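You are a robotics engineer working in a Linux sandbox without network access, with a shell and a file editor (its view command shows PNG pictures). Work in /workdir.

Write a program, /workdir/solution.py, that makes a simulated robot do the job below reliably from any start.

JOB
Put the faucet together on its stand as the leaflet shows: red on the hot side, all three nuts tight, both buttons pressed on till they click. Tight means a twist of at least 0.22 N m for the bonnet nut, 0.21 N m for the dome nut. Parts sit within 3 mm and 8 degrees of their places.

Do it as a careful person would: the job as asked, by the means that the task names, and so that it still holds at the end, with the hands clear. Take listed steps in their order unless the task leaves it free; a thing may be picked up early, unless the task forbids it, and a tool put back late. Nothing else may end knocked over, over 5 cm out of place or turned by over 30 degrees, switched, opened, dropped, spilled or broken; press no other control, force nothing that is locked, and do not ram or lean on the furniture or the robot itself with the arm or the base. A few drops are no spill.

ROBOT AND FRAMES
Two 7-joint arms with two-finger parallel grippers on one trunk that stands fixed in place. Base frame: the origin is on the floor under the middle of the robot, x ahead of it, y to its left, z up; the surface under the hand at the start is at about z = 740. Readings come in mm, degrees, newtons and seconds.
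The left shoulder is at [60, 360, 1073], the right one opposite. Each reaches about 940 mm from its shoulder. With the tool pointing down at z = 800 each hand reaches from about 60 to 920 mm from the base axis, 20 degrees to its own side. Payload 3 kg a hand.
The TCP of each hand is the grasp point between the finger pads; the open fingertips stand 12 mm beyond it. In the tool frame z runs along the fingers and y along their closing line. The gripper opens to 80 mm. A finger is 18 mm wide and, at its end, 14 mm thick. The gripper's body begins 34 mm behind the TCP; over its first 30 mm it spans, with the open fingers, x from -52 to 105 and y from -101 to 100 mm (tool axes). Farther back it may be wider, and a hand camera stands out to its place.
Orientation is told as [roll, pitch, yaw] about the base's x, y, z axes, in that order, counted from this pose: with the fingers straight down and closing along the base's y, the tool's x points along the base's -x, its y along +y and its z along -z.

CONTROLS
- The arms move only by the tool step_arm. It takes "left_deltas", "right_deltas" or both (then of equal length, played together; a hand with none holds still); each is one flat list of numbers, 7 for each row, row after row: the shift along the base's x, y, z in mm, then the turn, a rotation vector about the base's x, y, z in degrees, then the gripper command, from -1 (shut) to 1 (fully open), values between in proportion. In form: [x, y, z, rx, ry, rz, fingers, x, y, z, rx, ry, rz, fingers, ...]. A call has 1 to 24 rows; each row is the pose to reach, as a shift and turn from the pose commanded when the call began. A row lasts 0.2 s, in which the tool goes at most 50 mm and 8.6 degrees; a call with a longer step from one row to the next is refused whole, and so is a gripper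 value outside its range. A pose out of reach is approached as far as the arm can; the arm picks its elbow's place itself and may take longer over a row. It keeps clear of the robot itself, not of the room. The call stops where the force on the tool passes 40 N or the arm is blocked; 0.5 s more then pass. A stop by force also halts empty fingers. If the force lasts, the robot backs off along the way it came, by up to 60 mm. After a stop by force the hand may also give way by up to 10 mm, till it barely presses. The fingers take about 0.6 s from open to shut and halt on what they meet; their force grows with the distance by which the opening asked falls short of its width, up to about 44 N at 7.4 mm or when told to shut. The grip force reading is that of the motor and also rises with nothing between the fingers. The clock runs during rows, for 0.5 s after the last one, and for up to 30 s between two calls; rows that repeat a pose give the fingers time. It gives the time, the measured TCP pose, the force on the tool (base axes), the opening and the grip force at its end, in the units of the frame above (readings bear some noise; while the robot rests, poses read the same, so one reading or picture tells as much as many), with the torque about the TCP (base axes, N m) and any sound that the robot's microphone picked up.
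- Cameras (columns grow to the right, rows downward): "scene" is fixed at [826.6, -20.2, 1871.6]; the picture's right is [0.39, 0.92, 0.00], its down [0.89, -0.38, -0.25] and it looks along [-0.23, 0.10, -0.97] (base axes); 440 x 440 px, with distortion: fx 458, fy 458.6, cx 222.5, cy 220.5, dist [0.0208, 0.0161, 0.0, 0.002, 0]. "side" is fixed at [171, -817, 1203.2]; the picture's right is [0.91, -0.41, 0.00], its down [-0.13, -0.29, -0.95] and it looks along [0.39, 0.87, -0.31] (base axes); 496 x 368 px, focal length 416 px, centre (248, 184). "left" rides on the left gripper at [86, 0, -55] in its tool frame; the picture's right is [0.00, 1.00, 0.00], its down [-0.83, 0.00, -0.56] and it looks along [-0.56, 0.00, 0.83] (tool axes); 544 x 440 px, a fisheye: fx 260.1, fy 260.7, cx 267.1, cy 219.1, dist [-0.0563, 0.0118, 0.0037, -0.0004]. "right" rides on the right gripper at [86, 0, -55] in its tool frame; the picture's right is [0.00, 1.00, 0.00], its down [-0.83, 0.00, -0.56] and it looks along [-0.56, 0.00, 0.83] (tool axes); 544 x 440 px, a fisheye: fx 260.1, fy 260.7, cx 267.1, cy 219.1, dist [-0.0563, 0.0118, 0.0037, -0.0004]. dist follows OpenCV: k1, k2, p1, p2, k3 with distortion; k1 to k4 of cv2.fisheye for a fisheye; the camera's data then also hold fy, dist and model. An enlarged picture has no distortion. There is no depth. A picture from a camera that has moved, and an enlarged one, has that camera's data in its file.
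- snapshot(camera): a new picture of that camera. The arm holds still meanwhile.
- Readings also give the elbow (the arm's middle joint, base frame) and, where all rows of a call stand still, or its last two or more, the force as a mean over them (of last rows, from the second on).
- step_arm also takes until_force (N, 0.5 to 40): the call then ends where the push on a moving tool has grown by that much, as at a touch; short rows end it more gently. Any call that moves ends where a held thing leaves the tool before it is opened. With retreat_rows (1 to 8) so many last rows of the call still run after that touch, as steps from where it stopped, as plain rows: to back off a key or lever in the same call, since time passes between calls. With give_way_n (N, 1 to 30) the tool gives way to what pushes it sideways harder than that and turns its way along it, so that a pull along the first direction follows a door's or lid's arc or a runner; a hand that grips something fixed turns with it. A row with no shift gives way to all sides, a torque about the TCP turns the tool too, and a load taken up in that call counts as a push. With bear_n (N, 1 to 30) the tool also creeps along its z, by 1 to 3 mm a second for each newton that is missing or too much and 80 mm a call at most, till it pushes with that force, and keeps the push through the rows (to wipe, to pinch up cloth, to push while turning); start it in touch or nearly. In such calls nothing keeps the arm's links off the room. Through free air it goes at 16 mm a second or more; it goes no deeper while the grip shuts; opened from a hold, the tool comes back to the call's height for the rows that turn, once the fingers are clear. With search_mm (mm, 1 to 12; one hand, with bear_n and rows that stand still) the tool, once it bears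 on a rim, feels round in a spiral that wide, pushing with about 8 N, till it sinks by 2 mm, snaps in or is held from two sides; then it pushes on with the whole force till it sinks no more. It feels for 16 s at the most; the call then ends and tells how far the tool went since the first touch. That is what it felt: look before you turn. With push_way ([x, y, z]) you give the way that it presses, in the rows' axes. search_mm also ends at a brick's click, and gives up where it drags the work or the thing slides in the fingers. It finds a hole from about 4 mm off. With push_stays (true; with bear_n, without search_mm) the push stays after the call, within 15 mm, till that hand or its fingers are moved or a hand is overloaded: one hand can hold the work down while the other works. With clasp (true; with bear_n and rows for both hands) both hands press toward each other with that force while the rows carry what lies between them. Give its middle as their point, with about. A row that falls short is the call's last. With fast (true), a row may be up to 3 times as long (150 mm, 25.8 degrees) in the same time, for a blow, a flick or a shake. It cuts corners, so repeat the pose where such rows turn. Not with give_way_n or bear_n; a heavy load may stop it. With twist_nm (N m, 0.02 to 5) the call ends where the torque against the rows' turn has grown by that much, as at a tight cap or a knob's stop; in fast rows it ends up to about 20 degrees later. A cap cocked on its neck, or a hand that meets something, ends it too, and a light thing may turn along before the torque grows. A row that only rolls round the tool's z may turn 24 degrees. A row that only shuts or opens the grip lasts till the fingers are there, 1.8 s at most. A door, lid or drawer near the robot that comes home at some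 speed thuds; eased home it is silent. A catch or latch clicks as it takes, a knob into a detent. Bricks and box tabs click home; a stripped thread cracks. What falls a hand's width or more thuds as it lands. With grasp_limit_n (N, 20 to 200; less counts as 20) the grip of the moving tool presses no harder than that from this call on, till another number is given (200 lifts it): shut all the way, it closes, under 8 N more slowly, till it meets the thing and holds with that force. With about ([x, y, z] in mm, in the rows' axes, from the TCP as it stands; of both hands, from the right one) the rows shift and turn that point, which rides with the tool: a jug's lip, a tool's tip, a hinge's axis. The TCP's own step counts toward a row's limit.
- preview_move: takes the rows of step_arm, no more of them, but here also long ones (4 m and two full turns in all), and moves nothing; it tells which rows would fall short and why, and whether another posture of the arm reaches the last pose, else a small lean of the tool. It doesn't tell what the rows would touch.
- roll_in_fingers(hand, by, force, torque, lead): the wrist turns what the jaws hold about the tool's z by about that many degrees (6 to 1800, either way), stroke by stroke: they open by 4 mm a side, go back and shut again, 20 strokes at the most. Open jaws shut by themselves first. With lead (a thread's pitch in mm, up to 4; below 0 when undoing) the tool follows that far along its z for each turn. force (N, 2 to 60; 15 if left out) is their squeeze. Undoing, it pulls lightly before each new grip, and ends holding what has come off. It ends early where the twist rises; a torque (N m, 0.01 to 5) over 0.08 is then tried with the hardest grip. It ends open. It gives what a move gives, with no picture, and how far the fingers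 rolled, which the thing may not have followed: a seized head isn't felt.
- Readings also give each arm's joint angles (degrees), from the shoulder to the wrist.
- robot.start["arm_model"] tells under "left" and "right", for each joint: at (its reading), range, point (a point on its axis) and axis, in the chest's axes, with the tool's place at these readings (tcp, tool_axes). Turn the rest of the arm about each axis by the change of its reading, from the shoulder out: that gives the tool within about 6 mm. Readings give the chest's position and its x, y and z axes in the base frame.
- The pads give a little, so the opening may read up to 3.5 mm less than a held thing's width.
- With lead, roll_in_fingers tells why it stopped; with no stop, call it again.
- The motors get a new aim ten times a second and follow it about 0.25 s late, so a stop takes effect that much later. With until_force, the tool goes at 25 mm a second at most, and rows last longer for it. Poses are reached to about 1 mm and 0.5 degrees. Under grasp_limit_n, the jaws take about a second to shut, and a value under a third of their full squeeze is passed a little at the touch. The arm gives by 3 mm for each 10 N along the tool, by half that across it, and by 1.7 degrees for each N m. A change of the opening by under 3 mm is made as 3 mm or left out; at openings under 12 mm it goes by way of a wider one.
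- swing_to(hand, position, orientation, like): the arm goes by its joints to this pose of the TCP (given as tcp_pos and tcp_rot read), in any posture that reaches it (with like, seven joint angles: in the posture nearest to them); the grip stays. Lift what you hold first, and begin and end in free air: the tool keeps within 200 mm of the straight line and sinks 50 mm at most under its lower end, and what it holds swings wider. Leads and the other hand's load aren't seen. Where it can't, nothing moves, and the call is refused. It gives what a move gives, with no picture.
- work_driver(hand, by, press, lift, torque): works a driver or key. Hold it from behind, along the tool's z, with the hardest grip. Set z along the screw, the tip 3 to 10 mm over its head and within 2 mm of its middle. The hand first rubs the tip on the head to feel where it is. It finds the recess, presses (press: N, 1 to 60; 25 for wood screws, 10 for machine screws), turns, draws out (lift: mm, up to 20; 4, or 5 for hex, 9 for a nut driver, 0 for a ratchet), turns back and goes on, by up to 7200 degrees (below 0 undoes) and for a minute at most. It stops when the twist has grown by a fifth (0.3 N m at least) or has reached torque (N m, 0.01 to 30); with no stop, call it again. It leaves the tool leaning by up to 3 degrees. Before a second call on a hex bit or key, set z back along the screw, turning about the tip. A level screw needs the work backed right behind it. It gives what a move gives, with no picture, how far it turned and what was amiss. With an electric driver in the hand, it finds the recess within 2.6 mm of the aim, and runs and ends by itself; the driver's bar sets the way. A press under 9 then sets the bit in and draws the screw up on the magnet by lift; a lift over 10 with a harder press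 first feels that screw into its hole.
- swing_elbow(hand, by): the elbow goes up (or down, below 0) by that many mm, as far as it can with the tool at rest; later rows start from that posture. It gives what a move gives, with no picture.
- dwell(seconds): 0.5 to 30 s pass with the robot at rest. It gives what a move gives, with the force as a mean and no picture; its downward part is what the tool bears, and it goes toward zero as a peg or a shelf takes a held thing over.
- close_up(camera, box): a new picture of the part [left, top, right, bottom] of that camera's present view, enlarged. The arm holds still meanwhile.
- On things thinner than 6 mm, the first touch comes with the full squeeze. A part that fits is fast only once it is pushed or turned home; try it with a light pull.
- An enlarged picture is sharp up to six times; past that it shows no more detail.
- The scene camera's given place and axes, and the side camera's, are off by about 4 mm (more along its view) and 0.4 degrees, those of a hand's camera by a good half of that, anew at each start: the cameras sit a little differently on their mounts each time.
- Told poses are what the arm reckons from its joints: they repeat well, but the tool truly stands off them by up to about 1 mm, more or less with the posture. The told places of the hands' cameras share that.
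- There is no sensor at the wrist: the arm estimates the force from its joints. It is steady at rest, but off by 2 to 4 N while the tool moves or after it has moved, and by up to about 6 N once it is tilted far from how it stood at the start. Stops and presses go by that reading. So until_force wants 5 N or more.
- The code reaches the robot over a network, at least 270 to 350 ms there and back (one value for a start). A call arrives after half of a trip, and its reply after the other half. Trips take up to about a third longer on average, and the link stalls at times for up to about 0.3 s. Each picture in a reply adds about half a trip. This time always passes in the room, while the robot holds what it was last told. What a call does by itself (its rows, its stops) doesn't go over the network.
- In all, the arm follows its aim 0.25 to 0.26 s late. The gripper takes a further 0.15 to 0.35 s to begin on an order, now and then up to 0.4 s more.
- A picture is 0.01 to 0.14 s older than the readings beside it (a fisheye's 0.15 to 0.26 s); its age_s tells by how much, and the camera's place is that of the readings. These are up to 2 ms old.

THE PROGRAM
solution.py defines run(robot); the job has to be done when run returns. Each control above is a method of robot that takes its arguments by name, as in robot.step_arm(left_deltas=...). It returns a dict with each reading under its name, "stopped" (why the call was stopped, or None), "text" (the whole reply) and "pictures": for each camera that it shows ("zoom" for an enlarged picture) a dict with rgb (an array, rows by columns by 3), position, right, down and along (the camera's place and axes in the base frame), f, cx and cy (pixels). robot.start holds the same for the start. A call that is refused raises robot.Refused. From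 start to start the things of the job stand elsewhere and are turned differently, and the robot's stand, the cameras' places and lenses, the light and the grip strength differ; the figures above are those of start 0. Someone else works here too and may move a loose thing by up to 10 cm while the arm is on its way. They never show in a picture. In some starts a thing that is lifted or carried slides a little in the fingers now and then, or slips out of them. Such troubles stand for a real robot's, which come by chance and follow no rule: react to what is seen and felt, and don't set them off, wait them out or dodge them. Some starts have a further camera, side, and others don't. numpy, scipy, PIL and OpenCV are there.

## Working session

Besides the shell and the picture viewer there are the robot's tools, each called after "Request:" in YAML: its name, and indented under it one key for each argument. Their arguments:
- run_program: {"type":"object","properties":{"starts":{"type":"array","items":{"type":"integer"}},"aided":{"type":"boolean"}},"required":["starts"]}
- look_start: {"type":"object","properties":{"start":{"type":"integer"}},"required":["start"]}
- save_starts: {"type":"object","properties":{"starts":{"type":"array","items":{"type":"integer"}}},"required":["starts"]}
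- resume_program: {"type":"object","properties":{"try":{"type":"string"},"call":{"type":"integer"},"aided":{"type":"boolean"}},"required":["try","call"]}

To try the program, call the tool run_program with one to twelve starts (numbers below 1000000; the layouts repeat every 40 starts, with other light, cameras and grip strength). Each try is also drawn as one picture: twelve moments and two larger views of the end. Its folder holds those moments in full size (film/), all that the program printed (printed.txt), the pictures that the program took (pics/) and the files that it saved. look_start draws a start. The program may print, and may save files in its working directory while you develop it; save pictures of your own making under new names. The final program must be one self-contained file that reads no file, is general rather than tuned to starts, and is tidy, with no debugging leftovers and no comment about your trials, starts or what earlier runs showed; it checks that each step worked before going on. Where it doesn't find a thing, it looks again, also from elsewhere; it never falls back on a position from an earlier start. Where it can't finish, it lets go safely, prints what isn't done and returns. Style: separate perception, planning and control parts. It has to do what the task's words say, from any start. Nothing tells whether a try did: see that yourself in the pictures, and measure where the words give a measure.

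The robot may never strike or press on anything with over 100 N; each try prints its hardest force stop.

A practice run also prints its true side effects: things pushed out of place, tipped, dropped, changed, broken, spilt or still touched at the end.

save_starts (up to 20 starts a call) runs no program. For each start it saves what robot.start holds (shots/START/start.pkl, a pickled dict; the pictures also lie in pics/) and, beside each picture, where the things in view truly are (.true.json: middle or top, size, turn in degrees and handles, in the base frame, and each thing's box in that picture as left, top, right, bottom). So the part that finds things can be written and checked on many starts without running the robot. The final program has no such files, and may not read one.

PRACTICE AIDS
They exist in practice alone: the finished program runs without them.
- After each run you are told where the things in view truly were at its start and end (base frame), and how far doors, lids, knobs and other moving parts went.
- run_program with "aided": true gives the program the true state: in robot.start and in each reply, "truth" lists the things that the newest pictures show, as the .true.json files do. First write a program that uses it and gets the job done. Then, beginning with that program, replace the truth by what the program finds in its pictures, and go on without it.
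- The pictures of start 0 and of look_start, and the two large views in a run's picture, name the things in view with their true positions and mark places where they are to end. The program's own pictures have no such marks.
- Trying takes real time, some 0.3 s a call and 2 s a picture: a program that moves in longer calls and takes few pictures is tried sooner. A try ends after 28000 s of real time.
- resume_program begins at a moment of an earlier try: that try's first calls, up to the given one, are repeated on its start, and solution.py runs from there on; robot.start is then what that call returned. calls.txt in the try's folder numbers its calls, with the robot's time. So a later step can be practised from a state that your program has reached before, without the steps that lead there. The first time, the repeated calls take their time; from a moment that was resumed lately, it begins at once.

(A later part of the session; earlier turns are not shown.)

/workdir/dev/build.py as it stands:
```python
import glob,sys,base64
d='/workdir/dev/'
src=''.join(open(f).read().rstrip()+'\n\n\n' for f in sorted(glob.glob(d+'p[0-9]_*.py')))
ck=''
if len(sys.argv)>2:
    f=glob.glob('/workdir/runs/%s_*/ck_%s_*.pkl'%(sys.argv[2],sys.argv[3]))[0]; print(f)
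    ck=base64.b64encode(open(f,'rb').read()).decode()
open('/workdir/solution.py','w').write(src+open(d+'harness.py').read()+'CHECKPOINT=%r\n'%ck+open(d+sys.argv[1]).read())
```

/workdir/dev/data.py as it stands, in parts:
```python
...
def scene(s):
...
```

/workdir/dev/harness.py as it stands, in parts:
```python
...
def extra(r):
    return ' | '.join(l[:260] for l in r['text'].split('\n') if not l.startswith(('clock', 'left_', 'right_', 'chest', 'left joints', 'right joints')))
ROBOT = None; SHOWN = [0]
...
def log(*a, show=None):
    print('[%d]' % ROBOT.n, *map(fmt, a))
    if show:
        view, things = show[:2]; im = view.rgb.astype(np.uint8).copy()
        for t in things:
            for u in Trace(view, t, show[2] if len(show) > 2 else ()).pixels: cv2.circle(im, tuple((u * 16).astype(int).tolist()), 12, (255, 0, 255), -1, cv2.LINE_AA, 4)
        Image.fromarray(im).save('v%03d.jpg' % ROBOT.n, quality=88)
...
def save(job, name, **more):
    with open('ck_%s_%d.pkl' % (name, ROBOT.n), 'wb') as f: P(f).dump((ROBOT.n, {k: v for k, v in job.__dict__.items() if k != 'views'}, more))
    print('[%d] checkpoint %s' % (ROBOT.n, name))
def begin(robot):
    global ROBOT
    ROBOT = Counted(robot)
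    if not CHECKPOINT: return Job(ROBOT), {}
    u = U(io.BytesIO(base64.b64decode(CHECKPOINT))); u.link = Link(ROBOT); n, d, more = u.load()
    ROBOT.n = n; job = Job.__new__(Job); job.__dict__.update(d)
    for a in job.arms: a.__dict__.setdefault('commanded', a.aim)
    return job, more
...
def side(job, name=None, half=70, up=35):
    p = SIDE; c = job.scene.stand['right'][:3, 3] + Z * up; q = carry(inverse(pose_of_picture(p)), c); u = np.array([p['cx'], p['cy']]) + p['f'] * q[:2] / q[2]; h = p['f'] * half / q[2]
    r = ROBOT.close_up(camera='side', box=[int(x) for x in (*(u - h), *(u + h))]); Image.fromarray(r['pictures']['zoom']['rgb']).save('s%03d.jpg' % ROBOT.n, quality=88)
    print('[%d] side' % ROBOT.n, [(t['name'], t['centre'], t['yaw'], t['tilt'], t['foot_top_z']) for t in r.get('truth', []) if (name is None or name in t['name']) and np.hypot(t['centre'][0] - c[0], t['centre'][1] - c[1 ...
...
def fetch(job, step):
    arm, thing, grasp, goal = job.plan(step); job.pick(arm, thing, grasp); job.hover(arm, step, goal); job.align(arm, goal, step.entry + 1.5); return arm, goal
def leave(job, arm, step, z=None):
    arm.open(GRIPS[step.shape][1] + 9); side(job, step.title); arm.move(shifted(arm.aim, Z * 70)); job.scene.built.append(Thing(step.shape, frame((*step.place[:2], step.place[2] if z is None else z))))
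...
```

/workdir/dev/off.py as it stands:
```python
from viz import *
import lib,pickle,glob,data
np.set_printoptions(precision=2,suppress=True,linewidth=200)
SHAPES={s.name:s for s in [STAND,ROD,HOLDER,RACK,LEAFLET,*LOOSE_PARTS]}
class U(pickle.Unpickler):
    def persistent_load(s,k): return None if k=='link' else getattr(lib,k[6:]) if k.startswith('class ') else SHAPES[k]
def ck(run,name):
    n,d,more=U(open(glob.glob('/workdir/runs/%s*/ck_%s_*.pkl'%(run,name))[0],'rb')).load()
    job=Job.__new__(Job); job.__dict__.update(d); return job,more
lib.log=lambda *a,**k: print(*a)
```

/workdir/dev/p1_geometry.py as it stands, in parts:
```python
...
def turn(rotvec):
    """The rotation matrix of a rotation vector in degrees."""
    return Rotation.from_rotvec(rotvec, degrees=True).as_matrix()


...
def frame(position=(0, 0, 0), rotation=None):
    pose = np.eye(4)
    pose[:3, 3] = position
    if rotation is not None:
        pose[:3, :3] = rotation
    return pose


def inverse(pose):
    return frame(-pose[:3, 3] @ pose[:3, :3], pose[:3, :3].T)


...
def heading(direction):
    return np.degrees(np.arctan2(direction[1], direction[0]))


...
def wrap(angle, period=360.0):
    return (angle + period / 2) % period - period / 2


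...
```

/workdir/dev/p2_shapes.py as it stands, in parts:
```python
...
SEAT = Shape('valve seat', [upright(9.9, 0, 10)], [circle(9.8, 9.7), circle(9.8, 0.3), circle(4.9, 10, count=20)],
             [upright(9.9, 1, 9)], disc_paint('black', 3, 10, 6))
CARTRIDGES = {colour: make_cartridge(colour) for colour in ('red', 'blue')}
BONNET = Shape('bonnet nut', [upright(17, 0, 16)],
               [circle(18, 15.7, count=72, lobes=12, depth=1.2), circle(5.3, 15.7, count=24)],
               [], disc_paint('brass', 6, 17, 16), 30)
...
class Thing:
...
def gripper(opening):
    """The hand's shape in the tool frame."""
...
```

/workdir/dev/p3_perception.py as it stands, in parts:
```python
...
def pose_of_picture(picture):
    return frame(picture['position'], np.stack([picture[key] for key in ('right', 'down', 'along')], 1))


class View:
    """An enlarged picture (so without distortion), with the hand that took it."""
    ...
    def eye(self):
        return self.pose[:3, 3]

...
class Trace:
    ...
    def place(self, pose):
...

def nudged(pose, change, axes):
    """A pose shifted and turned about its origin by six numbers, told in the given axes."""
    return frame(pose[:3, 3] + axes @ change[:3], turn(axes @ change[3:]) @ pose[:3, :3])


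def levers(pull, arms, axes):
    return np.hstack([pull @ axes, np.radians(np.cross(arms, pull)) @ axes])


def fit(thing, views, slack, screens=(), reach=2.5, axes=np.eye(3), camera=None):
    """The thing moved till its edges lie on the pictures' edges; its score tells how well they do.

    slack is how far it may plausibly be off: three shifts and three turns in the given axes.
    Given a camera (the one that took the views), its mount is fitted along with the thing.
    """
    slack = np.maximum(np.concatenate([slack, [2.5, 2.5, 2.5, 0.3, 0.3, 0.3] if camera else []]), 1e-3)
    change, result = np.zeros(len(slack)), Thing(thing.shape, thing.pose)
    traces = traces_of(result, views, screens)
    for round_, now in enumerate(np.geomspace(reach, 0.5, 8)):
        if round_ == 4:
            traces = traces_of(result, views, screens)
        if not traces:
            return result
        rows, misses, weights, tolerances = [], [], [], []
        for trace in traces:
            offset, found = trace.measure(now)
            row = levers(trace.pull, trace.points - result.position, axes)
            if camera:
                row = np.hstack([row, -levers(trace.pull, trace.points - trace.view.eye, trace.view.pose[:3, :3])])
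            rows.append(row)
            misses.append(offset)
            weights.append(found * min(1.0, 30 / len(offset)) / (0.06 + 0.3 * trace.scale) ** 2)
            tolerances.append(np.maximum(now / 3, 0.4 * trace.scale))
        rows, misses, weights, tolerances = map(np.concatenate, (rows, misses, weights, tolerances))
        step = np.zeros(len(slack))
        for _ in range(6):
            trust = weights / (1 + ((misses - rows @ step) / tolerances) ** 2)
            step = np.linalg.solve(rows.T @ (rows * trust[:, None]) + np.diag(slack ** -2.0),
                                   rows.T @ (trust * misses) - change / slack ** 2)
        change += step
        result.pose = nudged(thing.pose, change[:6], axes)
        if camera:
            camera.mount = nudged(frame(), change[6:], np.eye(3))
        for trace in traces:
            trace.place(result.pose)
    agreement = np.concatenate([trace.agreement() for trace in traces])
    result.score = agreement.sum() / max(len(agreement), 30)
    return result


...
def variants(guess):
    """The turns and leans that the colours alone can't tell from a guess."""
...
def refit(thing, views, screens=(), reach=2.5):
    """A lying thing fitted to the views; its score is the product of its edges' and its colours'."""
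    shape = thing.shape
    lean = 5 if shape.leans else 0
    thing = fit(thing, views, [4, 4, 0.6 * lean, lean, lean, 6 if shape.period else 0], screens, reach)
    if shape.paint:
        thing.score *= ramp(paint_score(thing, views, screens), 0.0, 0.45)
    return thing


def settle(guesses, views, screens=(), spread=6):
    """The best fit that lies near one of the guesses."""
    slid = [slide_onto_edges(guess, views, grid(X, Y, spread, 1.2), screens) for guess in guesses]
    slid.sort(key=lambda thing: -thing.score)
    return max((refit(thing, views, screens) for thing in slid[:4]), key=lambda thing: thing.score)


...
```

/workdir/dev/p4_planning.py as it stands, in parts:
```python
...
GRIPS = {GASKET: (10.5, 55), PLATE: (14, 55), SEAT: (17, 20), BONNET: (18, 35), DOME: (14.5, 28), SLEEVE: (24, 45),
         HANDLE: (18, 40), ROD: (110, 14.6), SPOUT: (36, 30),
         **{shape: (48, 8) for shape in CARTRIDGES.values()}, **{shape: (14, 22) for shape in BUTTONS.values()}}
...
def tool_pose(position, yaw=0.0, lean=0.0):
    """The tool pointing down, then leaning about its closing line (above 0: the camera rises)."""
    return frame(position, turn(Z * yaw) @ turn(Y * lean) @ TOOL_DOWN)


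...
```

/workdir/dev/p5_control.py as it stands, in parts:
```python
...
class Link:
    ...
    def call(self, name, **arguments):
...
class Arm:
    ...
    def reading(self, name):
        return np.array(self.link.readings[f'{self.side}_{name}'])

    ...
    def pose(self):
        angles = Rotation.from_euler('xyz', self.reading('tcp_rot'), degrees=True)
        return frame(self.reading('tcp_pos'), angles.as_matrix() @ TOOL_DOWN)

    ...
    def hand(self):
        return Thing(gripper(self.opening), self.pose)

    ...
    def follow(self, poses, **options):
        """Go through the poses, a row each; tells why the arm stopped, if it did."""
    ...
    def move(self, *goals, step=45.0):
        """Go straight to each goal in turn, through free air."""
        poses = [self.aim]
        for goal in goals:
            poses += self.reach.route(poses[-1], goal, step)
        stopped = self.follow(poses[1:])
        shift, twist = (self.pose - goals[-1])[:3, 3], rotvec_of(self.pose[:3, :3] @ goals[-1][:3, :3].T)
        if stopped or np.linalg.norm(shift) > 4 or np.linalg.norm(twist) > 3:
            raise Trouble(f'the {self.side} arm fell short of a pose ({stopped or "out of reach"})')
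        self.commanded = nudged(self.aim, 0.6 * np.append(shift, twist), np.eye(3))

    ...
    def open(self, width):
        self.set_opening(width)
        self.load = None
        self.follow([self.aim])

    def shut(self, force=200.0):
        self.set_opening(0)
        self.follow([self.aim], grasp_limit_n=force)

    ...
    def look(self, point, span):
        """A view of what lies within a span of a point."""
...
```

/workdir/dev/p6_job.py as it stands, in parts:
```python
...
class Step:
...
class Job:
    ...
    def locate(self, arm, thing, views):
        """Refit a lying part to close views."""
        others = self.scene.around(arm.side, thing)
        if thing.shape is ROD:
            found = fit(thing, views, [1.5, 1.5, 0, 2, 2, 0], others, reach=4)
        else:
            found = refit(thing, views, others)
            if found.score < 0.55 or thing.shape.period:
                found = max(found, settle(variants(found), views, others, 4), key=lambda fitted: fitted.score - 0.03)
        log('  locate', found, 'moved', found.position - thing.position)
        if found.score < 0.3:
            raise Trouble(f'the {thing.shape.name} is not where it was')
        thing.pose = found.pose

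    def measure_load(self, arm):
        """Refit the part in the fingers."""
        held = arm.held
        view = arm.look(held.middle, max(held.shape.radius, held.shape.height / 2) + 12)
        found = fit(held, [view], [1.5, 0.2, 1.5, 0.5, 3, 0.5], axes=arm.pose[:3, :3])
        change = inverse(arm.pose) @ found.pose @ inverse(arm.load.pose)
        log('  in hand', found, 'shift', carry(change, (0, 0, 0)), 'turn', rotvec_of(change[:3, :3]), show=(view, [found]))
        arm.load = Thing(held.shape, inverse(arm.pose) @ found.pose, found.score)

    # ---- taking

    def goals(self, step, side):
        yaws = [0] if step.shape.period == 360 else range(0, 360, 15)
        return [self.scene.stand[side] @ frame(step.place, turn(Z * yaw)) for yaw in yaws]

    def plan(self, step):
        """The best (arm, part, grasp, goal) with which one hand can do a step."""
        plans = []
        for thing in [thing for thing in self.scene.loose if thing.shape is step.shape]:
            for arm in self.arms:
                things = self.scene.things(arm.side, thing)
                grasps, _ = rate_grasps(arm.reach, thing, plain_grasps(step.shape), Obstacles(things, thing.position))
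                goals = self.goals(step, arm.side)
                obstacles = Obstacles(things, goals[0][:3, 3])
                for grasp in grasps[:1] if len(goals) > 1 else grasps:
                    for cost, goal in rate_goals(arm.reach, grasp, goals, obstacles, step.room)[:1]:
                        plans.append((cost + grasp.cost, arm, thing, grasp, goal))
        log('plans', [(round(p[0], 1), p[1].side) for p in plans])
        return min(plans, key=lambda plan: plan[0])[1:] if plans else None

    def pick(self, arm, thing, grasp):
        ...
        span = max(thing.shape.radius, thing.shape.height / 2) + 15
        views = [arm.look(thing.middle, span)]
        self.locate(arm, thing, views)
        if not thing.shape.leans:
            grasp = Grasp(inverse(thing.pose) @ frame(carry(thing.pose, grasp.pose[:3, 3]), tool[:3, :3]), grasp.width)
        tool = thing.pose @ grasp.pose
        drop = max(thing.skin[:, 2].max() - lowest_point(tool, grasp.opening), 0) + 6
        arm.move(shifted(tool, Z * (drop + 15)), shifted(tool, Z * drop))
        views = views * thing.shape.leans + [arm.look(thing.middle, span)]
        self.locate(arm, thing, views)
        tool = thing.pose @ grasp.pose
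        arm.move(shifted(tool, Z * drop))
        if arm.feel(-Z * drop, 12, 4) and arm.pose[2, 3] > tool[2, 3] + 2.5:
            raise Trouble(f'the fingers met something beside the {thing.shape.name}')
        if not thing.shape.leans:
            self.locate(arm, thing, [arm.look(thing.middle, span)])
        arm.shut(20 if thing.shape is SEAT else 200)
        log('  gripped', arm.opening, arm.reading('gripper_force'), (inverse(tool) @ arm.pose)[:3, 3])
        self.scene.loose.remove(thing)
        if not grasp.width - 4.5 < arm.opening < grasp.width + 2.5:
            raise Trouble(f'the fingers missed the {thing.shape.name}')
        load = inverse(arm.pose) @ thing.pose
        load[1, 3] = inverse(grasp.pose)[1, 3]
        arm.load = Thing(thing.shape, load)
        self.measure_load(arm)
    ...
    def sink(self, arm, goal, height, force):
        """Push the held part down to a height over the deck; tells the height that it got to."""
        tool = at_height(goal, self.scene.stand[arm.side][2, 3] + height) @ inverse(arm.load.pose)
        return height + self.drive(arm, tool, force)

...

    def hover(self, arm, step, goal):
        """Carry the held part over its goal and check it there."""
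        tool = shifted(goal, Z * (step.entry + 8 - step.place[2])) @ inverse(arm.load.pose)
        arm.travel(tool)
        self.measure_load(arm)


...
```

Request:
resume_program:
  try: "028_start0"
  call: 244
  aided: true

```text
start 0: the program ran to its end; ended at 531 s after 70 calls; force stops 0; side effects: fc nut0 is still touched; picture: runs/029_start0/film.png
truly, at the start (base frame, mm): deck gasket middle [729.0, 328.0, 759.0], turned -94.0 degrees; deck plate middle [539.0, 391.0, 747.0], turned 46.0 degrees; valve seat middle [673.0, 426.0, 745.0], turned 22.0 degrees; red cartridge middle [468.0, 116.0, 770.0], turned -121.0 degrees; trim sleeve middle [666.0, -260.0, 755.0], turned 88.0 degrees; faucet handle middle [392.0, -95.0, 752.0], turned -36.0 degrees; valve seat middle [560.0, 262.0, 745.0], turned 29.0 degrees; blue cartridge middle [645.0, -94.0, 770.0], turned 158.0 degrees; trim sleeve middle [747.0, -335.0, 755.0], turned 8.0 degrees; faucet handle middle [585.0, -205.0, 752.0], turned 114.0 degrees; faucet spout middle [720.0, 98.0, 753.0], turned 54.0 degrees; lift rod middle [815.0, -111.0, 810.0], turned -61.0 degrees; bonnet nut middle [387.0, 250.0, 748.0], turned -113.0 degrees; red index button middle [513.0, 84.0, 745.0], turned 154.0 degrees; bonnet nut middle [830.0, 103.0, 748.0], turned -7.0 degrees; blue index button middle [443.0, 40.0, 745.0], turned 124.0 degrees
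truly, at the end (base frame, mm): deck gasket middle [629.0, 49.0, 792.0], turned -90.0 degrees; deck plate middle [628.0, 50.0, 800.0], turned -90.0 degrees; red cartridge middle [625.0, 102.0, 834.0], turned -121.0 degrees; trim sleeve middle [666.0, -260.0, 755.0], turned 88.0 degrees; faucet handle middle [392.0, -95.0, 752.0], turned -36.0 degrees; blue cartridge middle [625.0, -3.0, 834.0], turned 155.0 degrees; trim sleeve middle [747.0, -335.0, 755.0], turned 8.0 degrees; faucet handle middle [585.0, -205.0, 752.0], turned 114.0 degrees; faucet spout middle [720.0, 98.0, 753.0], turned 54.0 degrees; lift rod middle [815.0, -111.0, 810.0], turned -61.0 degrees; bonnet nut middle [625.0, 101.0, 820.0], turned 60.0 degrees; red index button middle [513.0, 84.0, 745.0], turned 154.0 degrees; bonnet nut middle [830.0, 103.0, 748.0], turned -7.0 degrees; blue index button middle [443.0, 40.0, 745.0], turned 124.0 degrees; dome nut middle [512.0, 34.0, 749.0], turned -7.0 degrees; ribbed rest middle [774.0, 325.0, 749.0], turned -94.0 degrees
0 35.2 -0.01 [(0.02, 14.6), (-0.01, -15.3), (0.03, -45.3)] [ 3.6 -2.2 -0.2] False [(823.0, 19.0)]
1 35.2 0.15 [(0.11, 14.8), (0.01, -14.9), (0.07, -44.9)] [0.4 0.2 0.3] False [(823.0, -71.0)]
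2 35.2 0.03 [(0.11, 15.3), (0.1, -14.9), (0.03, -45.0)] [ 0.7  2.7 -0.6] False [(822.0, -162.0)]
3 35.1 0.04 [(-0.04, 14.9), (0.02, -15.2), (0.06, -45.4)] [ 1.3 -1.8  0.1] False [(822.0, 108.0)]
4 35.1 0.04 [(0.16, 15.0), (-0.04, -15.1), (0.07, -45.2)] [-0.1 -0.2 -2.9] False [(822.0, 18.0)]
5 35.1 0.04 [(0.03, 14.9), (0.05, -15.2), (0.01, -45.0)] [0.6 0.1 0.2] False [(821.0, -72.0)]
6 35.0 0.11 [(0.04, 14.9), (0.01, -15.1), (-0.06, -45.1)] [ 0.   0.6 -0.4] False [(821.0, -162.0)]
7 35.0 0.17 [(0.0, 15.1), (0.09, -15.2), (0.16, -44.8)] [ 0.1 -0.2  0. ] False [(821.0, 108.0)]
8 35.0 -0.18 [(0.03, 28.8)] [ 0.6  1.  -0.3] True [(820.0, 92.0)]
[297] side [('bonnet nut', [625.0, 101.0, 820.0], 92.0, 0, [812.0, 828.0])]
[297] checkpoint snug
0 0.04 27.1 [(820.0, 90.0)] 
1 -0.01 24.8 [(820.0, 88.0)] 
2 0.11 22.8 [(820.0, 86.0)] 
3 0.07 20.9 [(820.0, 84.0)] 
4 -0.09 19.1 [(820.0, 82.0)] 
5 -0.03 17.0 [(820.0, 80.0)] 
6 -0.11 14.9 [(820.0, 78.0)] 
7 0.01 12.9 [(820.0, 76.0)] 
8 0.08 10.9 [(820.0, 74.0)] 
9 0.14 9.1 [(820.0, 72.0)] 
10 0.06 6.9 [(820.0, 70.0)] 
11 0.14 5.1 [(820.0, 68.0)] 
12 0.19 2.9 [(820.0, 66.0)] 
13 0.24 0.9 [(820.0, 64.0)] 
14 0.15 -1.1 [(820.0, 62.0)] 
15 -0.03 -3.0 [(820.0, 60.0)] 
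[314] side [('bonnet nut', [625.0, 101.0, 820.0], 60.0, 0, [812.0, 828.0])]
```

```bash
cd /workdir/dev; cat > x2.py <<'EOF'
def run(robot):
    job,m=begin(robot); arm=m['arm']; S=job.scene.stand[arm.side]
    def tz(): return round(float(arm.reading('wrist_torque')[2]),2)
    def nut(): return [(t['centre'][2],t['yaw']) for t in ROBOT.last.get('truth',[]) if 'bonnet' in t['name'] and t['centre'][2]>800]
    def at(a,h=43): return S@tool_pose((0,51,h),-90+a)
    def ang(): return round(wrap(heading(arm.pose[:,0])-heading(at(0)[:,0])),1)
    arm.open(44)
    T=[]
    for k in range(5): arm.link.call('dwell',seconds=0.5+k); T.append(tz())
    print('dwell',T, ROBOT.last['text'][-900:])
    for k in range(24):
        arm.move(at(45)); arm.shut(); t0=tz(); o=arm.opening; T=[]
        for a0 in range(45,-45,-10):
            st=arm.follow([at(a0-a) for a in (5,10)]); T.append('%.2f/%.1f'%(tz(),ang()-a0+10))
            if tz()>0.45 or ang()-a0+10>1.5: st=True; break
        print(k,o,t0,*T,bool(st),nut())
        if st: break
        arm.open(44)
    side(job,'nut',45,30); save(job,'snug',arm=arm)
    for j in range(12):
        arm.follow([arm.aim@frame(rotation=turn(Z*2))]*2); print(j,tz(),ang(),nut(),extra(ROBOT.last))
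    side(job,'nut',45,30)
EOF
python build.py x2.py 029 snug
```

```text
/workdir/runs/029_start0/ck_snug_297.pkl
```

Request:
resume_program:
  try: "029_start0"
  call: 297
  aided: true

```text
start 0: the program ran to its end; ended at 596 s after 55 calls; force stops 0; side effects: fc nut0 is still touched; picture: runs/030_start0/film.png
truly, at the start (base frame, mm): deck gasket middle [729.0, 328.0, 759.0], turned -94.0 degrees; deck plate middle [539.0, 391.0, 747.0], turned 46.0 degrees; valve seat middle [673.0, 426.0, 745.0], turned 22.0 degrees; red cartridge middle [468.0, 116.0, 770.0], turned -121.0 degrees; trim sleeve middle [666.0, -260.0, 755.0], turned 88.0 degrees; faucet handle middle [392.0, -95.0, 752.0], turned -36.0 degrees; valve seat middle [560.0, 262.0, 745.0], turned 29.0 degrees; blue cartridge middle [645.0, -94.0, 770.0], turned 158.0 degrees; trim sleeve middle [747.0, -335.0, 755.0], turned 8.0 degrees; faucet handle middle [585.0, -205.0, 752.0], turned 114.0 degrees; faucet spout middle [720.0, 98.0, 753.0], turned 54.0 degrees; lift rod middle [815.0, -111.0, 810.0], turned -61.0 degrees; bonnet nut middle [387.0, 250.0, 748.0], turned -113.0 degrees; red index button middle [513.0, 84.0, 745.0], turned 154.0 degrees; bonnet nut middle [830.0, 103.0, 748.0], turned -7.0 degrees; blue index button middle [443.0, 40.0, 745.0], turned 124.0 degrees
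truly, at the end (base frame, mm): deck gasket middle [629.0, 49.0, 792.0], turned -90.0 degrees; deck plate middle [628.0, 50.0, 800.0], turned -90.0 degrees; red cartridge middle [625.0, 101.0, 833.0], turned -125.0 degrees; trim sleeve middle [666.0, -260.0, 755.0], turned 88.0 degrees; faucet handle middle [392.0, -95.0, 752.0], turned -36.0 degrees; blue cartridge middle [625.0, -3.0, 834.0], turned 155.0 degrees; trim sleeve middle [747.0, -335.0, 755.0], turned 8.0 degrees; faucet handle middle [585.0, -205.0, 752.0], turned 114.0 degrees; faucet spout middle [720.0, 98.0, 753.0], turned 54.0 degrees; lift rod middle [815.0, -111.0, 810.0], turned -61.0 degrees; bonnet nut middle [625.0, 101.0, 820.0], turned -147.0 degrees; red index button middle [513.0, 84.0, 745.0], turned 154.0 degrees; bonnet nut middle [830.0, 103.0, 748.0], turned -7.0 degrees; blue index button middle [443.0, 40.0, 745.0], turned 124.0 degrees; dome nut middle [512.0, 34.0, 749.0], turned -7.0 degrees; ribbed rest middle [774.0, 325.0, 749.0], turned -94.0 degrees
dwell [0.07, 0.06, 0.06, 0.07, 0.08] clock: 527.9
left_tcp_pos: [624.5, 101.9, 834.7]
left_tcp_rot: [0.0, 0.2, -61.1]
left_force: [0.5, 0.4, -0.1]
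left_mean force: [0.56, 0.28, -0.12]
left_wrist_torque: [-0.33, -0.15, 0.08]
left_opening: 44.0
left_gripper_force: 0.2
left_joint angles: [4.1, 33.9, 21.2, 110.7, -18.9, 39.0, -24.2]
left_elbow: [297.1, 313.1, 1293.1]
right_tcp_pos: [380.3, -519.9, 1060.2]
right_tcp_rot: [-0.1, 0.0, -0.3]
right_force: [-0.2, 0.3, 0.5]
right_mean force: [-0.2, 0.28, 0.6]
right_wrist_torque: [0.03, -0.19, -0.03]
right_opening: 16.9
right_gripper_force: 0.2
right_joint angles: [-36.8, -34.0, 9.7, 152.6, 6.1, 61.1, -31.4]
right_elbow: [-19.0, -282.9, 1379.9]
chest position: [0.1, -0.0, 1072.9]
chest axes: [[1.0, 0.0, 0.0], [0.0, 1.0, 0.0], [0.0, 0.0, 1.0]]
0 35.2 0.1 0.13/0.1 -0.01/0.0 0.13/0.1 -0.07/0.1 0.07/0.0 0.06/0.1 0.01/0.1 0.04/-0.1 0.08/0.0 False [(820.0, 2.0)]
1 35.1 0.02 0.17/-0.2 0.20/-0.4 0.12/-0.3 0.27/-0.1 0.21/-0.3 0.14/-0.1 0.05/0.0 0.11/-0.2 0.23/-0.4 False [(820.0, -88.0)]
2 35.1 0.07 0.14/-0.3 0.16/0.0 0.19/0.1 0.34/0.1 0.15/0.3 0.34/0.7 0.34/0.5 0.10/0.0 0.60/1.0 True [(820.0, -141.0)]
[339] side [('bonnet nut', [625.0, 101.0, 820.0], -142.0, 0, [811.0, 828.0])]
[339] checkpoint snug
0 0.48 -46.3 [(819.0, -143.0)] 
1 0.66 -48.0 [(819.0, -144.0)] 
2 0.65 -50.2 [(820.0, -146.0)] 
3 0.55 -52.6 [(820.0, -146.0)] 
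4 0.44 -54.4 [(820.0, -146.0)] 
5 0.32 -56.7 [(820.0, -147.0)] 
6 0.31 -58.6 [(820.0, -147.0)] 
7 0.22 -60.7 [(820.0, -147.0)] 
8 0.24 -62.7 [(820.0, -147.0)] 
9 0.19 -64.8 [(819.0, -147.0)] 
10 0.34 -66.6 [(820.0, -147.0)] 
11 0.47 -68.5 [(820.0, -147.0)] 
[352] side [('bonnet nut', [625.0, 101.0, 820.0], -147.0, 0, [812.0, 828.0])]
```

```bash
cd /workdir/dev
ls /workdir/runs/026_start0/pics | grep -c png; ls /workdir/runs/026_start0/pics | grep png | tr '\n' ' '; grep -n "close_up" /workdir/runs/026_start0/calls.txt | awk '{print $1}' | tail -42 | tr '\n' ' '; head -c 2500 /workdir/runs/026_start0/printed.txt
```

```text
36
136_zoom.png 139_zoom.png 140_zoom.png 142_zoom.png 145_zoom.png 147_zoom.png 151_zoom.png 162_zoom.png 165_zoom.png 166_zoom.png 169_zoom.png 172_zoom.png 174_zoom.png 177_zoom.png 185_zoom.png 188_zoom.png 190_zoom.png 192_zoom.png 195_zoom.png 197_zoom.png 200_zoom.png 219_zoom.png 224_zoom.png 225_zoom.png 227_zoom.png 230_zoom.png 232_zoom.png 236_zoom.png 250_zoom.png 254_zoom.png 255_zoom.png 258_zoom.png 261_zoom.png 263_zoom.png 266_zoom.png 278_zoom.png 82:82 85:85 86:86 88:88 92:92 96:96 106:106 108:108 109:109 111:111 114:114 116:116 119:119 129:129 132:132 133:133 135:135 138:138 140:140 143:143 150:150 153:153 154:154 156:156 159:159 161:161 164:164 181:181 185:185 186:186 188:188 191:191 193:193 196:196 209:209 213:213 214:214 216:216 219:219 221:221 224:224 235:235 [106] plans [(np.float64(5.1), 'left'), (np.float64(5.3), 'left')]
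[109]   locate valve seat@[559.7 262.5 740. ] y0.0 t0.0 s0.90 moved [0.64 0.06 0.  ]
[111]   locate valve seat@[560.  262.1 740. ] y0.0 t0.0 s0.75 moved [ 0.33 -0.31  0.  ]
[114]   locate valve seat@[560.  262.3 740. ] y0.0 t0.0 s0.79 moved [-0.02  0.12  0.  ]
[115]   gripped 17.90 16.8 [-0.05  0.41  0.2 ]
[116]   in hand valve seat@[560.4 262.6 740.2] y0.0 t0.6 s0.61 shift [ 0.28  0.1  -0.17] turn [-0.01 -0.58 -0.  ]
[119]   in hand valve seat@[624.4 102.  828.6] y-14.7 t1.4 s0.63 shift [-1.33 -0.15  0.33] turn [-0.61  1.17  0.01]
[121]   aligned 1 [ 0.07 -0.29  0.07] [ 0.36 -0.05 -0.19]
[126]     drive [ 0.57 -1.29  0.87] [ 5.8 -7.9  9.3] False
[127] sank 24.87
[129] side [('valve seat', [625.0, 101.0, 819.0], 14.0, 21, [811.0, 828.0])]
[130] plans [(np.float64(5.4), 'left')]
[133]   locate valve seat@[672.6 426.3 740. ] y0.0 t0.0 s0.85 moved [ 0.44 -0.14  0.  ]
[135]   locate valve seat@[673.2 425.7 740. ] y0.0 t0.0 s0.67 moved [ 0.59 -0.54  0.  ]
[138]   locate valve seat@[672.8 426.3 740. ] y0.0 t0.0 s0.59 moved [-0.41  0.53  0.  ]
[139]   gripped 17.90 16.9 [ 0.23 -0.15 -0.5 ]
[140]   in hand valve seat@[673.2 425.7 739.5] y0.0 t1.6 s0.50 shift [-0.27  0.14  0.54] turn [ 0.09 -1.57  0.  ]
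[143]   in hand valve seat@[624.6  -1.2 827.9] y-30.0 t2.0 s0.71 shift [-0.81  0.2   0.38] turn [-0.7   1.61  0.  ]
[144]   aligned 0 [ 0.01 -0.14  0.18] [ 0.19 -0.12 -0.19]
[147]     drive [ 0.41 -1.04  0.48] [ 2.4 -5.3  4.2] False
[148] sank 24.28
[150] side [('valve seat', [625.0, -1.0, 799.0], -2.0, 0, [794.0, 804.0]), ('valve seat', [625.0, 101.0, 819.0], 14.0, 21, [811.0, 828.0])]
[151] checkpoint seats
[151] plans [(np.float64(1.6), 'left'), (np.float64(2.0), 'right')]
[154]   locate red cartridge@[467.8 116.7 740. ] y0.0 t0.0 s0.94 moved [0.41 0.9  0.  ]
[156]   locate red cartridge@[468.1 116.3 740. ] y0.0 t0.0 s0.91 moved [ 0.36 -0.34  0.  ]
[159]   locate red cartridge@[468.  116.3 740. ] y0.0 t0.0 s0.90 moved [-0.08 -0.08  0.  ]
[160]   gripped 8.00 44.0 [-0.42 -0.13  0.3 ]
[161]   in hand red cartridge@[468.2 117.3 740.8] y-0.0 t0.2 s0.94 shift [ 0.84  0.36 -0.78] turn [-0.13  0.09  0.  ]
[164]   in hand red cartridge@[625.2  98.2 826. ] y0.1 t2.0 s0.77 shift [-4.49 -0.11  2.46] turn [ 0.17  1.86 -0.  ]
[169]   aligned 4 [ 0.09 -0.22 -0.19] [ 0.07 -0.04  0.43]
[170]     drive [ 0.39 -1.32 16.71] [ 1.5 -2.1  2.2] True
[170] sank 26.71
[178]     drive [ 0.39 -0.92  2.01] [  2.9 -11.2  30.8
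```

```bash
cd /workdir/dev; cat lib.py; cat > t15.py <<'EOF'
from off import *
job,_=ck('025','plate')
D='/workdir/runs/026_start0/pics/%03d_zoom.png'
sets=[(SEAT,'left',(560,262),(140,142,145,147,151),17),(SEAT,'left',(673,426),(166,169,172,174,177),17),(CARTRIDGES['red'],'left',(468,116),(190,192,195,197,200),8),(CARTRIDGES['blue'],'left',(645,-94),(225,227,230,232,236),8),(BONNET,'left',(387,250),(255,258,261,263,266),35)]
for shape,sd,xy,nums,w in sets:
    arm=job.arms[sd=='right']; V=[]
    for k,n in enumerate(nums):
        p=data.pic(D%n); tool=pose_of_picture(p)@inverse(arm.eye)
        V.append(View(p,arm.camera,Thing(gripper(w+(12+3*(shape is SEAT))*(k<3)),tool)))
    tool=V[2].hand.pose; print(shape.name,'tool',tool[:3,3],'yaw %.0f'%heading(tool[:,0]), 'heights',[v.hand.pose[2,3].round() for v in V])
    g=Thing(shape,frame((*xy,740))); g=settle(variants(g),V[1:2],(),3)
    def show(tag,t,tl=tool): print('  %-10s'%tag,(inverse(tl)@t.pose)[:3,3],'s%.2f'%t.score)
    sl=lambda z:[3,3,z,0,0,6 if shape.period else 0]
    for k in range(3): show('v%d'%k,fit(g,[V[k]],sl(0)))
    show('v01 z',fit(g,V[:2],sl(2))); j=fit(g,V[:3],sl(2)); show('v012 z',j)
    load=inverse(tool)@j.pose
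    for k in (3,4):
        t=V[k].hand.pose; h=Thing(shape,t@load)
        show('h%d xy'%k,fit(h,[V[k]],[2,2,0,0,0,3],axes=t[:3,:3]),t); show('h%d yz'%k,fit(h,[V[k]],[0,2,2,0,0,3],axes=t[:3,:3]),t)
EOF
python t15.py
```

```text
import glob,os
_d=os.path.dirname(os.path.abspath(__file__))
for _f in sorted(glob.glob(_d+'/p[0-9]_*.py')): exec(compile(open(_f).read(),_f,'exec'))
valve seat tool [560.07 262.37 756.81] yaw 120 heights [np.float64(901.0), np.float64(768.0), np.float64(757.0), np.float64(757.0), np.float64(846.0)]
  v0         [ 0.33 -0.29 16.81] s0.90
  v1         [-0.1  -0.16 16.81] s0.75
  v2         [ 0.01 -0.11 16.81] s0.79
  v01 z      [ 0.56 -0.22 16.27] s0.83
  v012 z     [ 0.5  -0.18 16.39] s0.81
  h3 xy      [ 0.63  0.37 16.4 ] s0.62
  h3 yz      [ 0.5   0.37 16.49] s0.62
  h4 xy      [ 0.47  0.39 16.4 ] s0.53
  h4 yz      [ 0.5   0.36 16.44] s0.52
valve seat tool [672.55 425.79 757.34] yaw 135 heights [np.float64(903.0), np.float64(768.0), np.float64(757.0), np.float64(757.0), np.float64(846.0)]
  v0         [ 0.36  0.4  17.34] s0.86
  v1         [-0.44  0.43 17.34] s0.67
  v2         [ 0.23  0.52 17.34] s0.64
  v01 z      [ 0.73  0.42 16.4 ] s0.76
  v012 z     [ 0.54  0.45 16.87] s0.69
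  h3 xy      [ 1.08  0.34 16.87] s0.50
  h3 yz      [ 0.54  0.4  17.3 ] s0.52
  h4 xy      [ 0.97  0.03 16.87] s0.55
  h4 yz      [ 0.54  0.12 17.21] s0.56
red cartridge tool [467.91 116.21 787.87] yaw 105 heights [np.float64(902.0), np.float64(817.0), np.float64(788.0), np.float64(788.0), np.float64(875.0)]
  v0         [ 0.91  0.01 47.86] s0.94
  v1         [ 0.48  0.27 47.86] s0.91
  v2         [ 0.42  0.18 47.86] s0.90
  v01 z      [ 1.38  0.13 46.6 ] s0.92
  v012 z     [ 1.2   0.15 46.99] s0.92
  h3 xy      [ 1.3   0.55 47.  ] s0.89
  h3 yz      [ 1.2   0.56 47.08] s0.88
  h4 xy      [ 1.29  0.39 47.  ] s0.90
  h4 yz      [ 1.2   0.39 47.04] s0.90
blue cartridge tool [643.24 -93.67 790.03] yaw -105 heights [np.float64(905.0), np.float64(819.0), np.float64(790.0), np.float64(790.0), np.float64(880.0)]
  v0         [-1.06 -1.41 50.03] s0.79
  v1         [-0.28 -1.76 50.03] s0.73
  v2         [-0.78 -1.96 50.03] s0.65
  v01 z      [-2.99 -1.51 54.22] s0.89
  v012 z     [-2.95 -1.67 54.21] s0.81
  h3 xy      [-2.64 -0.51 54.22] s0.89
  h3 yz      [-2.95 -0.51 54.49] s0.89
  h4 xy      [-4.22 -0.54 54.22] s0.72
  h4 yz      [-2.95 -0.51 52.75] s0.71
bonnet nut tool [387.48 249.78 758.5 ] yaw 126 heights [np.float64(903.0), np.float64(774.0), np.float64(758.0), np.float64(758.0), np.float64(889.0)]
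  v0         [ 1.48 -0.05 18.5 ] s0.89
  v1         [ 0.63 -0.04 18.5 ] s0.89
  v2         [-0.69 -0.09 18.5 ] s0.82
  v01 z      [ 1.83 -0.05 17.52] s0.91
  v012 z     [ 1.95 -0.08 17.24] s0.86
  h3 xy      [ 1.67  0.48 17.24] s0.90
  h3 yz      [ 1.95  0.48 17.07] s0.88
  h4 xy      [ 1.69  0.45 17.24] s0.85
  h4 yz      [ 1.95  0.46 17.09] s0.84
```

```bash
cd /workdir/dev; python - <<'EOF'
s=open('p3_perception.py').read()
s=s.replace('''def fit(thing, views, slack, screens=(), reach=2.5, axes=np.eye(3), camera=None):
    """The thing moved till its edges lie on the pictures' edges; its score tells how well they do.

    slack is how far it may plausibly be off: three shifts and three turns in the given axes.
''','''def fit(thing, views, slack, screens=(), reach=2.5, pivot=None, camera=None):
    """The thing moved till its edges lie on the pictures' edges; its score tells how well they do.

    slack is how far it may plausibly be off: three shifts and three turns in the pivot's frame.
''')
s=s.replace('''    change, result = np.zeros(len(slack)), Thing(thing.shape, thing.pose)
''','''    change, result = np.zeros(len(slack)), Thing(thing.shape, thing.pose)
    pivot = frame(thing.position) if pivot is None else pivot
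''')
s=s.replace("row = levers(trace.pull, trace.points - result.position, axes)","row = levers(trace.pull, trace.points - pivot[:3, 3], pivot[:3, :3])")
s=s.replace("result.pose = nudged(thing.pose, change[:6], axes)","result.pose = pivot @ small_move(change[:6]) @ inverse(pivot) @ thing.pose")
s=s.replace("camera.mount = nudged(frame(), change[6:], np.eye(3))","camera.mount = small_move(change[6:])")
a=s.index('def nudged('); b=s.index('def levers(')
s=s[:a]+'''def small_move(change):
    return frame(change[:3], turn(change[3:]))


'''+s[b:]
s=s.replace('''    thing = fit(thing, views, [4, 4, 0.6 * lean, lean, lean, 6 if shape.period else 0], screens, reach)''','''    rise = 3 if shape.leans else 1.0 * (len(views) > 1)
    thing = fit(thing, views, [4, 4, rise, lean, lean, 6 if shape.period else 0], screens, reach)''')
open('p3_perception.py','w').write(s)
s=open('p5_control.py').read()
s=s.replace("self.commanded = nudged(self.aim, 0.6 * np.append(shift, twist), np.eye(3))","self.commanded = frame(self.aim[:3, 3] + 0.6 * shift, turn(0.6 * twist) @ self.aim[:3, :3])")
open('p5_control.py','w').write(s)
s=open('p6_job.py').read()
a=s.index('    def measure_load('); b=s.index('    # ---- taking')
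s=s[:a]+'''    def measure_load(self, arm):
        """Refit the part in the fingers: as it was gripped or slid straight down, unless it has clearly moved more."""
        held = arm.held
        view = arm.look(held.middle, max(held.shape.radius, held.shape.height / 2) + 12)
        found = fit(held, [view], [0.1, 0.5, 1.5, 0, 0, 0], pivot=arm.pose)
        free = fit(found, [view], [1.5, 0.3, 1.5, 0.5, 4, 0.5], pivot=arm.pose)
        log('  in hand', found, 'shift', (inverse(arm.pose) @ found.pose - arm.load.pose)[:3, 3], 'free', free.score, show=(view, [found]))
        if free.score > found.score + 0.15 or held.shape.leans:
            found = free
        arm.load = Thing(held.shape, inverse(arm.pose) @ found.pose, found.score)

'''+s[b:]
s=s.replace("views = views * thing.shape.leans + [arm.look(thing.middle, span)]","views.append(arm.look(thing.middle, span))")
s=s.replace("self.locate(arm, thing, [arm.look(thing.middle, span)])","self.locate(arm, thing, [*views, arm.look(thing.middle, span)])")
s=s.replace("arm.shut(20 if thing.shape is SEAT else 200)","arm.shut()")
s=s.replace("        log('  locate'","        0 and log('  locate'").replace("        log('plans'","        0 and log('plans'")
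s=s.replace('''    def hover(self''','''    def screw(self, arm, place, grip, pitch=1.5):
        """Turn a nut down, a quarter turn at a time, till it is tight."""
        stand, (height, width) = self.scene.stand[arm.side], GRIPS[arm.load.shape]
        middle = round(heading((inverse(stand) @ arm.pose)[:3, 0] * -1) / 90) * 90
        top = (inverse(stand) @ arm.pose)[2, 3]
        free = []
        for stroke in range(24):
            def at(angle):
                return stand @ tool_pose((*place[:2], max(top - pitch * (stroke * 90 + 45 - angle) / 360, grip)), middle + angle)
            arm.open(width + 9)
            arm.move(at(45))
            arm.shut()
            twists = []
            for angle in range(30, -46, -15):
                arm.follow([at(angle + 7.5), at(angle)], **({'bear_n': 3} if stroke == 0 else {}))
                lag = wrap(heading(arm.pose[:3, 0]) - heading(at(angle)[:3, 0]))
                twists.append((float(arm.reading('wrist_torque')[2]), lag))
            log('  stroke', stroke, arm.opening, arm.reading('force'), ' '.join('%.2f/%.1f' % t for t in twists), [(t['centre'][2], t['yaw']) for t in ROBOT.last.get('truth', []) if 'nut' in t['name'] and np.hypot(*(t['centre'] - arm.pose[:3, 3])[:2]) < 10])
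            if np.mean([t[0] for t in twists]) > 0.3:
                return

    def hover(self''')
open('p6_job.py','w').write(s)
EOF
cat > x2.py <<'EOF'
def run(robot):
    job,m=begin(robot)
    for y in (51,-51):
        step=Step('seat',SEAT,(0,y,26),30,''); arm,goal=fetch(job,step)
        log('sank',job.sink(arm,goal,24,8)); leave(job,arm,step,4)
    for y,c in ((51,'red'),(-51,'blue')):
        step=Step('cartridge',CARTRIDGES[c],(0,y,14),30,''); arm,goal=fetch(job,step)
        log('sank',job.sink(arm,goal,10,8)); log('sank',job.sink(arm,goal,10,28)); leave(job,arm,step)
    save(job,'cartridges')
    for y in (51,-51):
        step=Step('nut',BONNET,(0,y,21.5),73,'',45); arm,goal=fetch(job,step)
        log('sank',job.sink(arm,goal,10,8)); job.screw(arm,step.place,40); leave(job,arm,step)
    save(job,'nuts')
EOF
python build.py x2.py 025 plate
```

```text
/workdir/runs/025_start0/ck_plate_106.pkl
```

Request:
resume_program:
  try: "025_start0"
  call: 106
  aided: true

```text
start 0: the program crashed; ended at 381 s after 134 calls; force stops 0; side effects: none; picture: runs/031_start0/film.png
truly, at the start (base frame, mm): deck gasket middle [729.0, 328.0, 759.0], turned -94.0 degrees; deck plate middle [539.0, 391.0, 747.0], turned 46.0 degrees; valve seat middle [673.0, 426.0, 745.0], turned 22.0 degrees; red cartridge middle [468.0, 116.0, 770.0], turned -121.0 degrees; trim sleeve middle [666.0, -260.0, 755.0], turned 88.0 degrees; faucet handle middle [392.0, -95.0, 752.0], turned -36.0 degrees; valve seat middle [560.0, 262.0, 745.0], turned 29.0 degrees; blue cartridge middle [645.0, -94.0, 770.0], turned 158.0 degrees; trim sleeve middle [747.0, -335.0, 755.0], turned 8.0 degrees; faucet handle middle [585.0, -205.0, 752.0], turned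 114.0 degrees; faucet spout middle [720.0, 98.0, 753.0], turned 54.0 degrees; lift rod middle [815.0, -111.0, 810.0], turned -61.0 degrees; bonnet nut middle [387.0, 250.0, 748.0], turned -113.0 degrees; red index button middle [513.0, 84.0, 745.0], turned 154.0 degrees; bonnet nut middle [830.0, 103.0, 748.0], turned -7.0 degrees; blue index button middle [443.0, 40.0, 745.0], turned 124.0 degrees
truly, at the end (base frame, mm): deck gasket middle [629.0, 49.0, 792.0], turned -90.0 degrees; deck plate middle [628.0, 50.0, 800.0], turned -90.0 degrees; red cartridge middle [626.0, 101.0, 833.0], turned -121.0 degrees; trim sleeve middle [666.0, -260.0, 755.0], turned 88.0 degrees; faucet handle middle [392.0, -95.0, 752.0], turned -36.0 degrees; valve seat middle [625.0, 101.0, 799.0], turned 15.0 degrees; blue cartridge middle [625.0, -1.0, 833.0], turned 153.0 degrees; trim sleeve middle [747.0, -335.0, 755.0], turned 8.0 degrees; faucet handle middle [585.0, -205.0, 752.0], turned 114.0 degrees; faucet spout middle [720.0, 98.0, 753.0], turned 54.0 degrees; lift rod middle [815.0, -111.0, 810.0], turned -61.0 degrees; bonnet nut middle [625.0, 101.0, 824.0], turned 90.0 degrees; red index button middle [513.0, 84.0, 745.0], turned 154.0 degrees; bonnet nut middle [830.0, 103.0, 748.0], turned -7.0 degrees; blue index button middle [443.0, 40.0, 745.0], turned 124.0 degrees; dome nut middle [512.0, 34.0, 749.0], turned -7.0 degrees
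, -2.0, 799.0], -3.0, 0, [794.0, 804.0]), ('valve seat', [625.0, 101.0, 799.0], 15.0, 0, [794.0, 804.0])]
[162]   gripped 8.00 43.5 [-0.13  0.11  0.09]
[163]   in hand red cartridge@[468.3 117.3 741.1] y-0.0 t0.0 s0.94 shift [-0.06  0.5  -0.08] free 0.93
[166]   in hand red cartridge@[624.7 100.6 828.6] y-0.2 t0.2 s0.82 shift [ 0.03 -0.04 -0.13] free 0.80
[168]   aligned 1 [ 0.04 -0.03  0.51] [-0.15  0.17  0.12]
[173]     drive [ 0.34 -0.03 13.81] [ 2.6 -1.   8. ] False
[174] sank 23.81
[177]     drive [1.14 0.07 4.21] [ 0.4 -1.3  2. ] True
[177] sank 14.21
[179] side [('red cartridge', [626.0, 101.0, 833.0], -121.0, 0, [804.0, 863.0])]
[190]   gripped 7.80 44.3 [ 0.05 -0.56 -0.17]
[191]   in hand blue cartridge@[643.2 -93.1 740.5] y0.0 t0.0 s0.86 shift [0.01 1.21 0.04] free 0.96
[194]   in hand blue cartridge@[624.3  -1.  828.2] y-0.0 t0.1 s0.80 shift [ 0.05 -0.44  0.39] free 0.75
[199]   aligned 4 [ 0.13  0.16 -0.08] [0.   0.   0.29]
[200]     drive [ 0.33 -0.04 17.32] [1.6 0.5 2.5] True
[200] sank 27.32
[203]     drive [0.63 0.86 3.12] [-5.6 -6.2 30.1] False
[204] sank 13.32
[206] side [('red cartridge', [626.0, 101.0, 833.0], -121.0, 0, [804.0, 863.0]), ('blue cartridge', [625.0, -1.0, 833.0], 153.0, 0, [804.0, 863.0])]
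[207] checkpoint cartridges
[217]   gripped 34.90 43.9 [0.04 0.23 0.17]
[218]   in hand bonnet nut@[386.7 251.3 741. ] y36.6 t0.0 s0.91 shift [-0.01  0.27  0.06] free 0.93
[221]   in hand bonnet nut@[624.8 101.  870.7] y-30.1 t0.3 s0.80 shift [-0.1  -0.1  -0.36] free 0.87
[224]   aligned 2 [-0.04 -0.25 -0.01] [-0.1  -0.3   0.44]
[229]     drive [ 0.16 -0.45 17.19] [-0.7 -0.1  1.7] True
[229] sank 27.19
[238]   stroke 0 35.30 [1.  6.8 5.1] 0.11/0.0 0.04/0.1 0.05/0.0 -0.06/-0.1 0.08/0.1 0.15/-0.1 [(824.0, 90.0)]
Traceback (most recent call last):
  File "solution.py", line 1433, in run
    log('sank',job.sink(arm,goal,10,8)); job.screw(arm,step.place,40); leave(job,arm,step)
                                         ~~~~~~~~~^^^^^^^^^^^^^^^^^^^
  File "solution.py", line 1330, in screw
    arm.move(at(45))
    ~~~~~~~~^^^^^^^^
  File "solution.py", line 1063, in move
    raise Trouble(f'the {self.side} arm fell short of a pose ({stopped or "out of reach"})')
<run_path>.Trouble: the left arm fell short of a pose (out of reach)
```

```bash
cd /workdir/dev; python - <<'EOF'
s=open('p6_job.py').read()
s=s.replace(", **({'bear_n': 3} if stroke == 0 else {}))",")")
s=s.replace("top = (inverse(stand) @ arm.pose)[2, 3]","top = (inverse(stand) @ arm.pose)[2, 3] - 0.5")
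s=s.replace("        free = []\n","")
open('p6_job.py','w').write(s)
s=open('p5_control.py').read()
s=s.replace('''({stopped or "out of reach"})')''','''({stopped or "out of reach"}) {shift} {twist}')''')
open('p5_control.py','w').write(s)
EOF
cat > x2.py <<'EOF'
def run(robot):
    job,m=begin(robot)
    for y in (51,-51):
        step=Step('nut',BONNET,(0,y,21.5),73,'',45); arm,goal=fetch(job,step)
        log('sank',job.sink(arm,goal,10,8)); job.screw(arm,step.place,40); leave(job,arm,step)
    save(job,'nuts')
EOF
python build.py x2.py 031 cartridges
```

```text
/workdir/runs/031_start0/ck_cartridges_207.pkl
```

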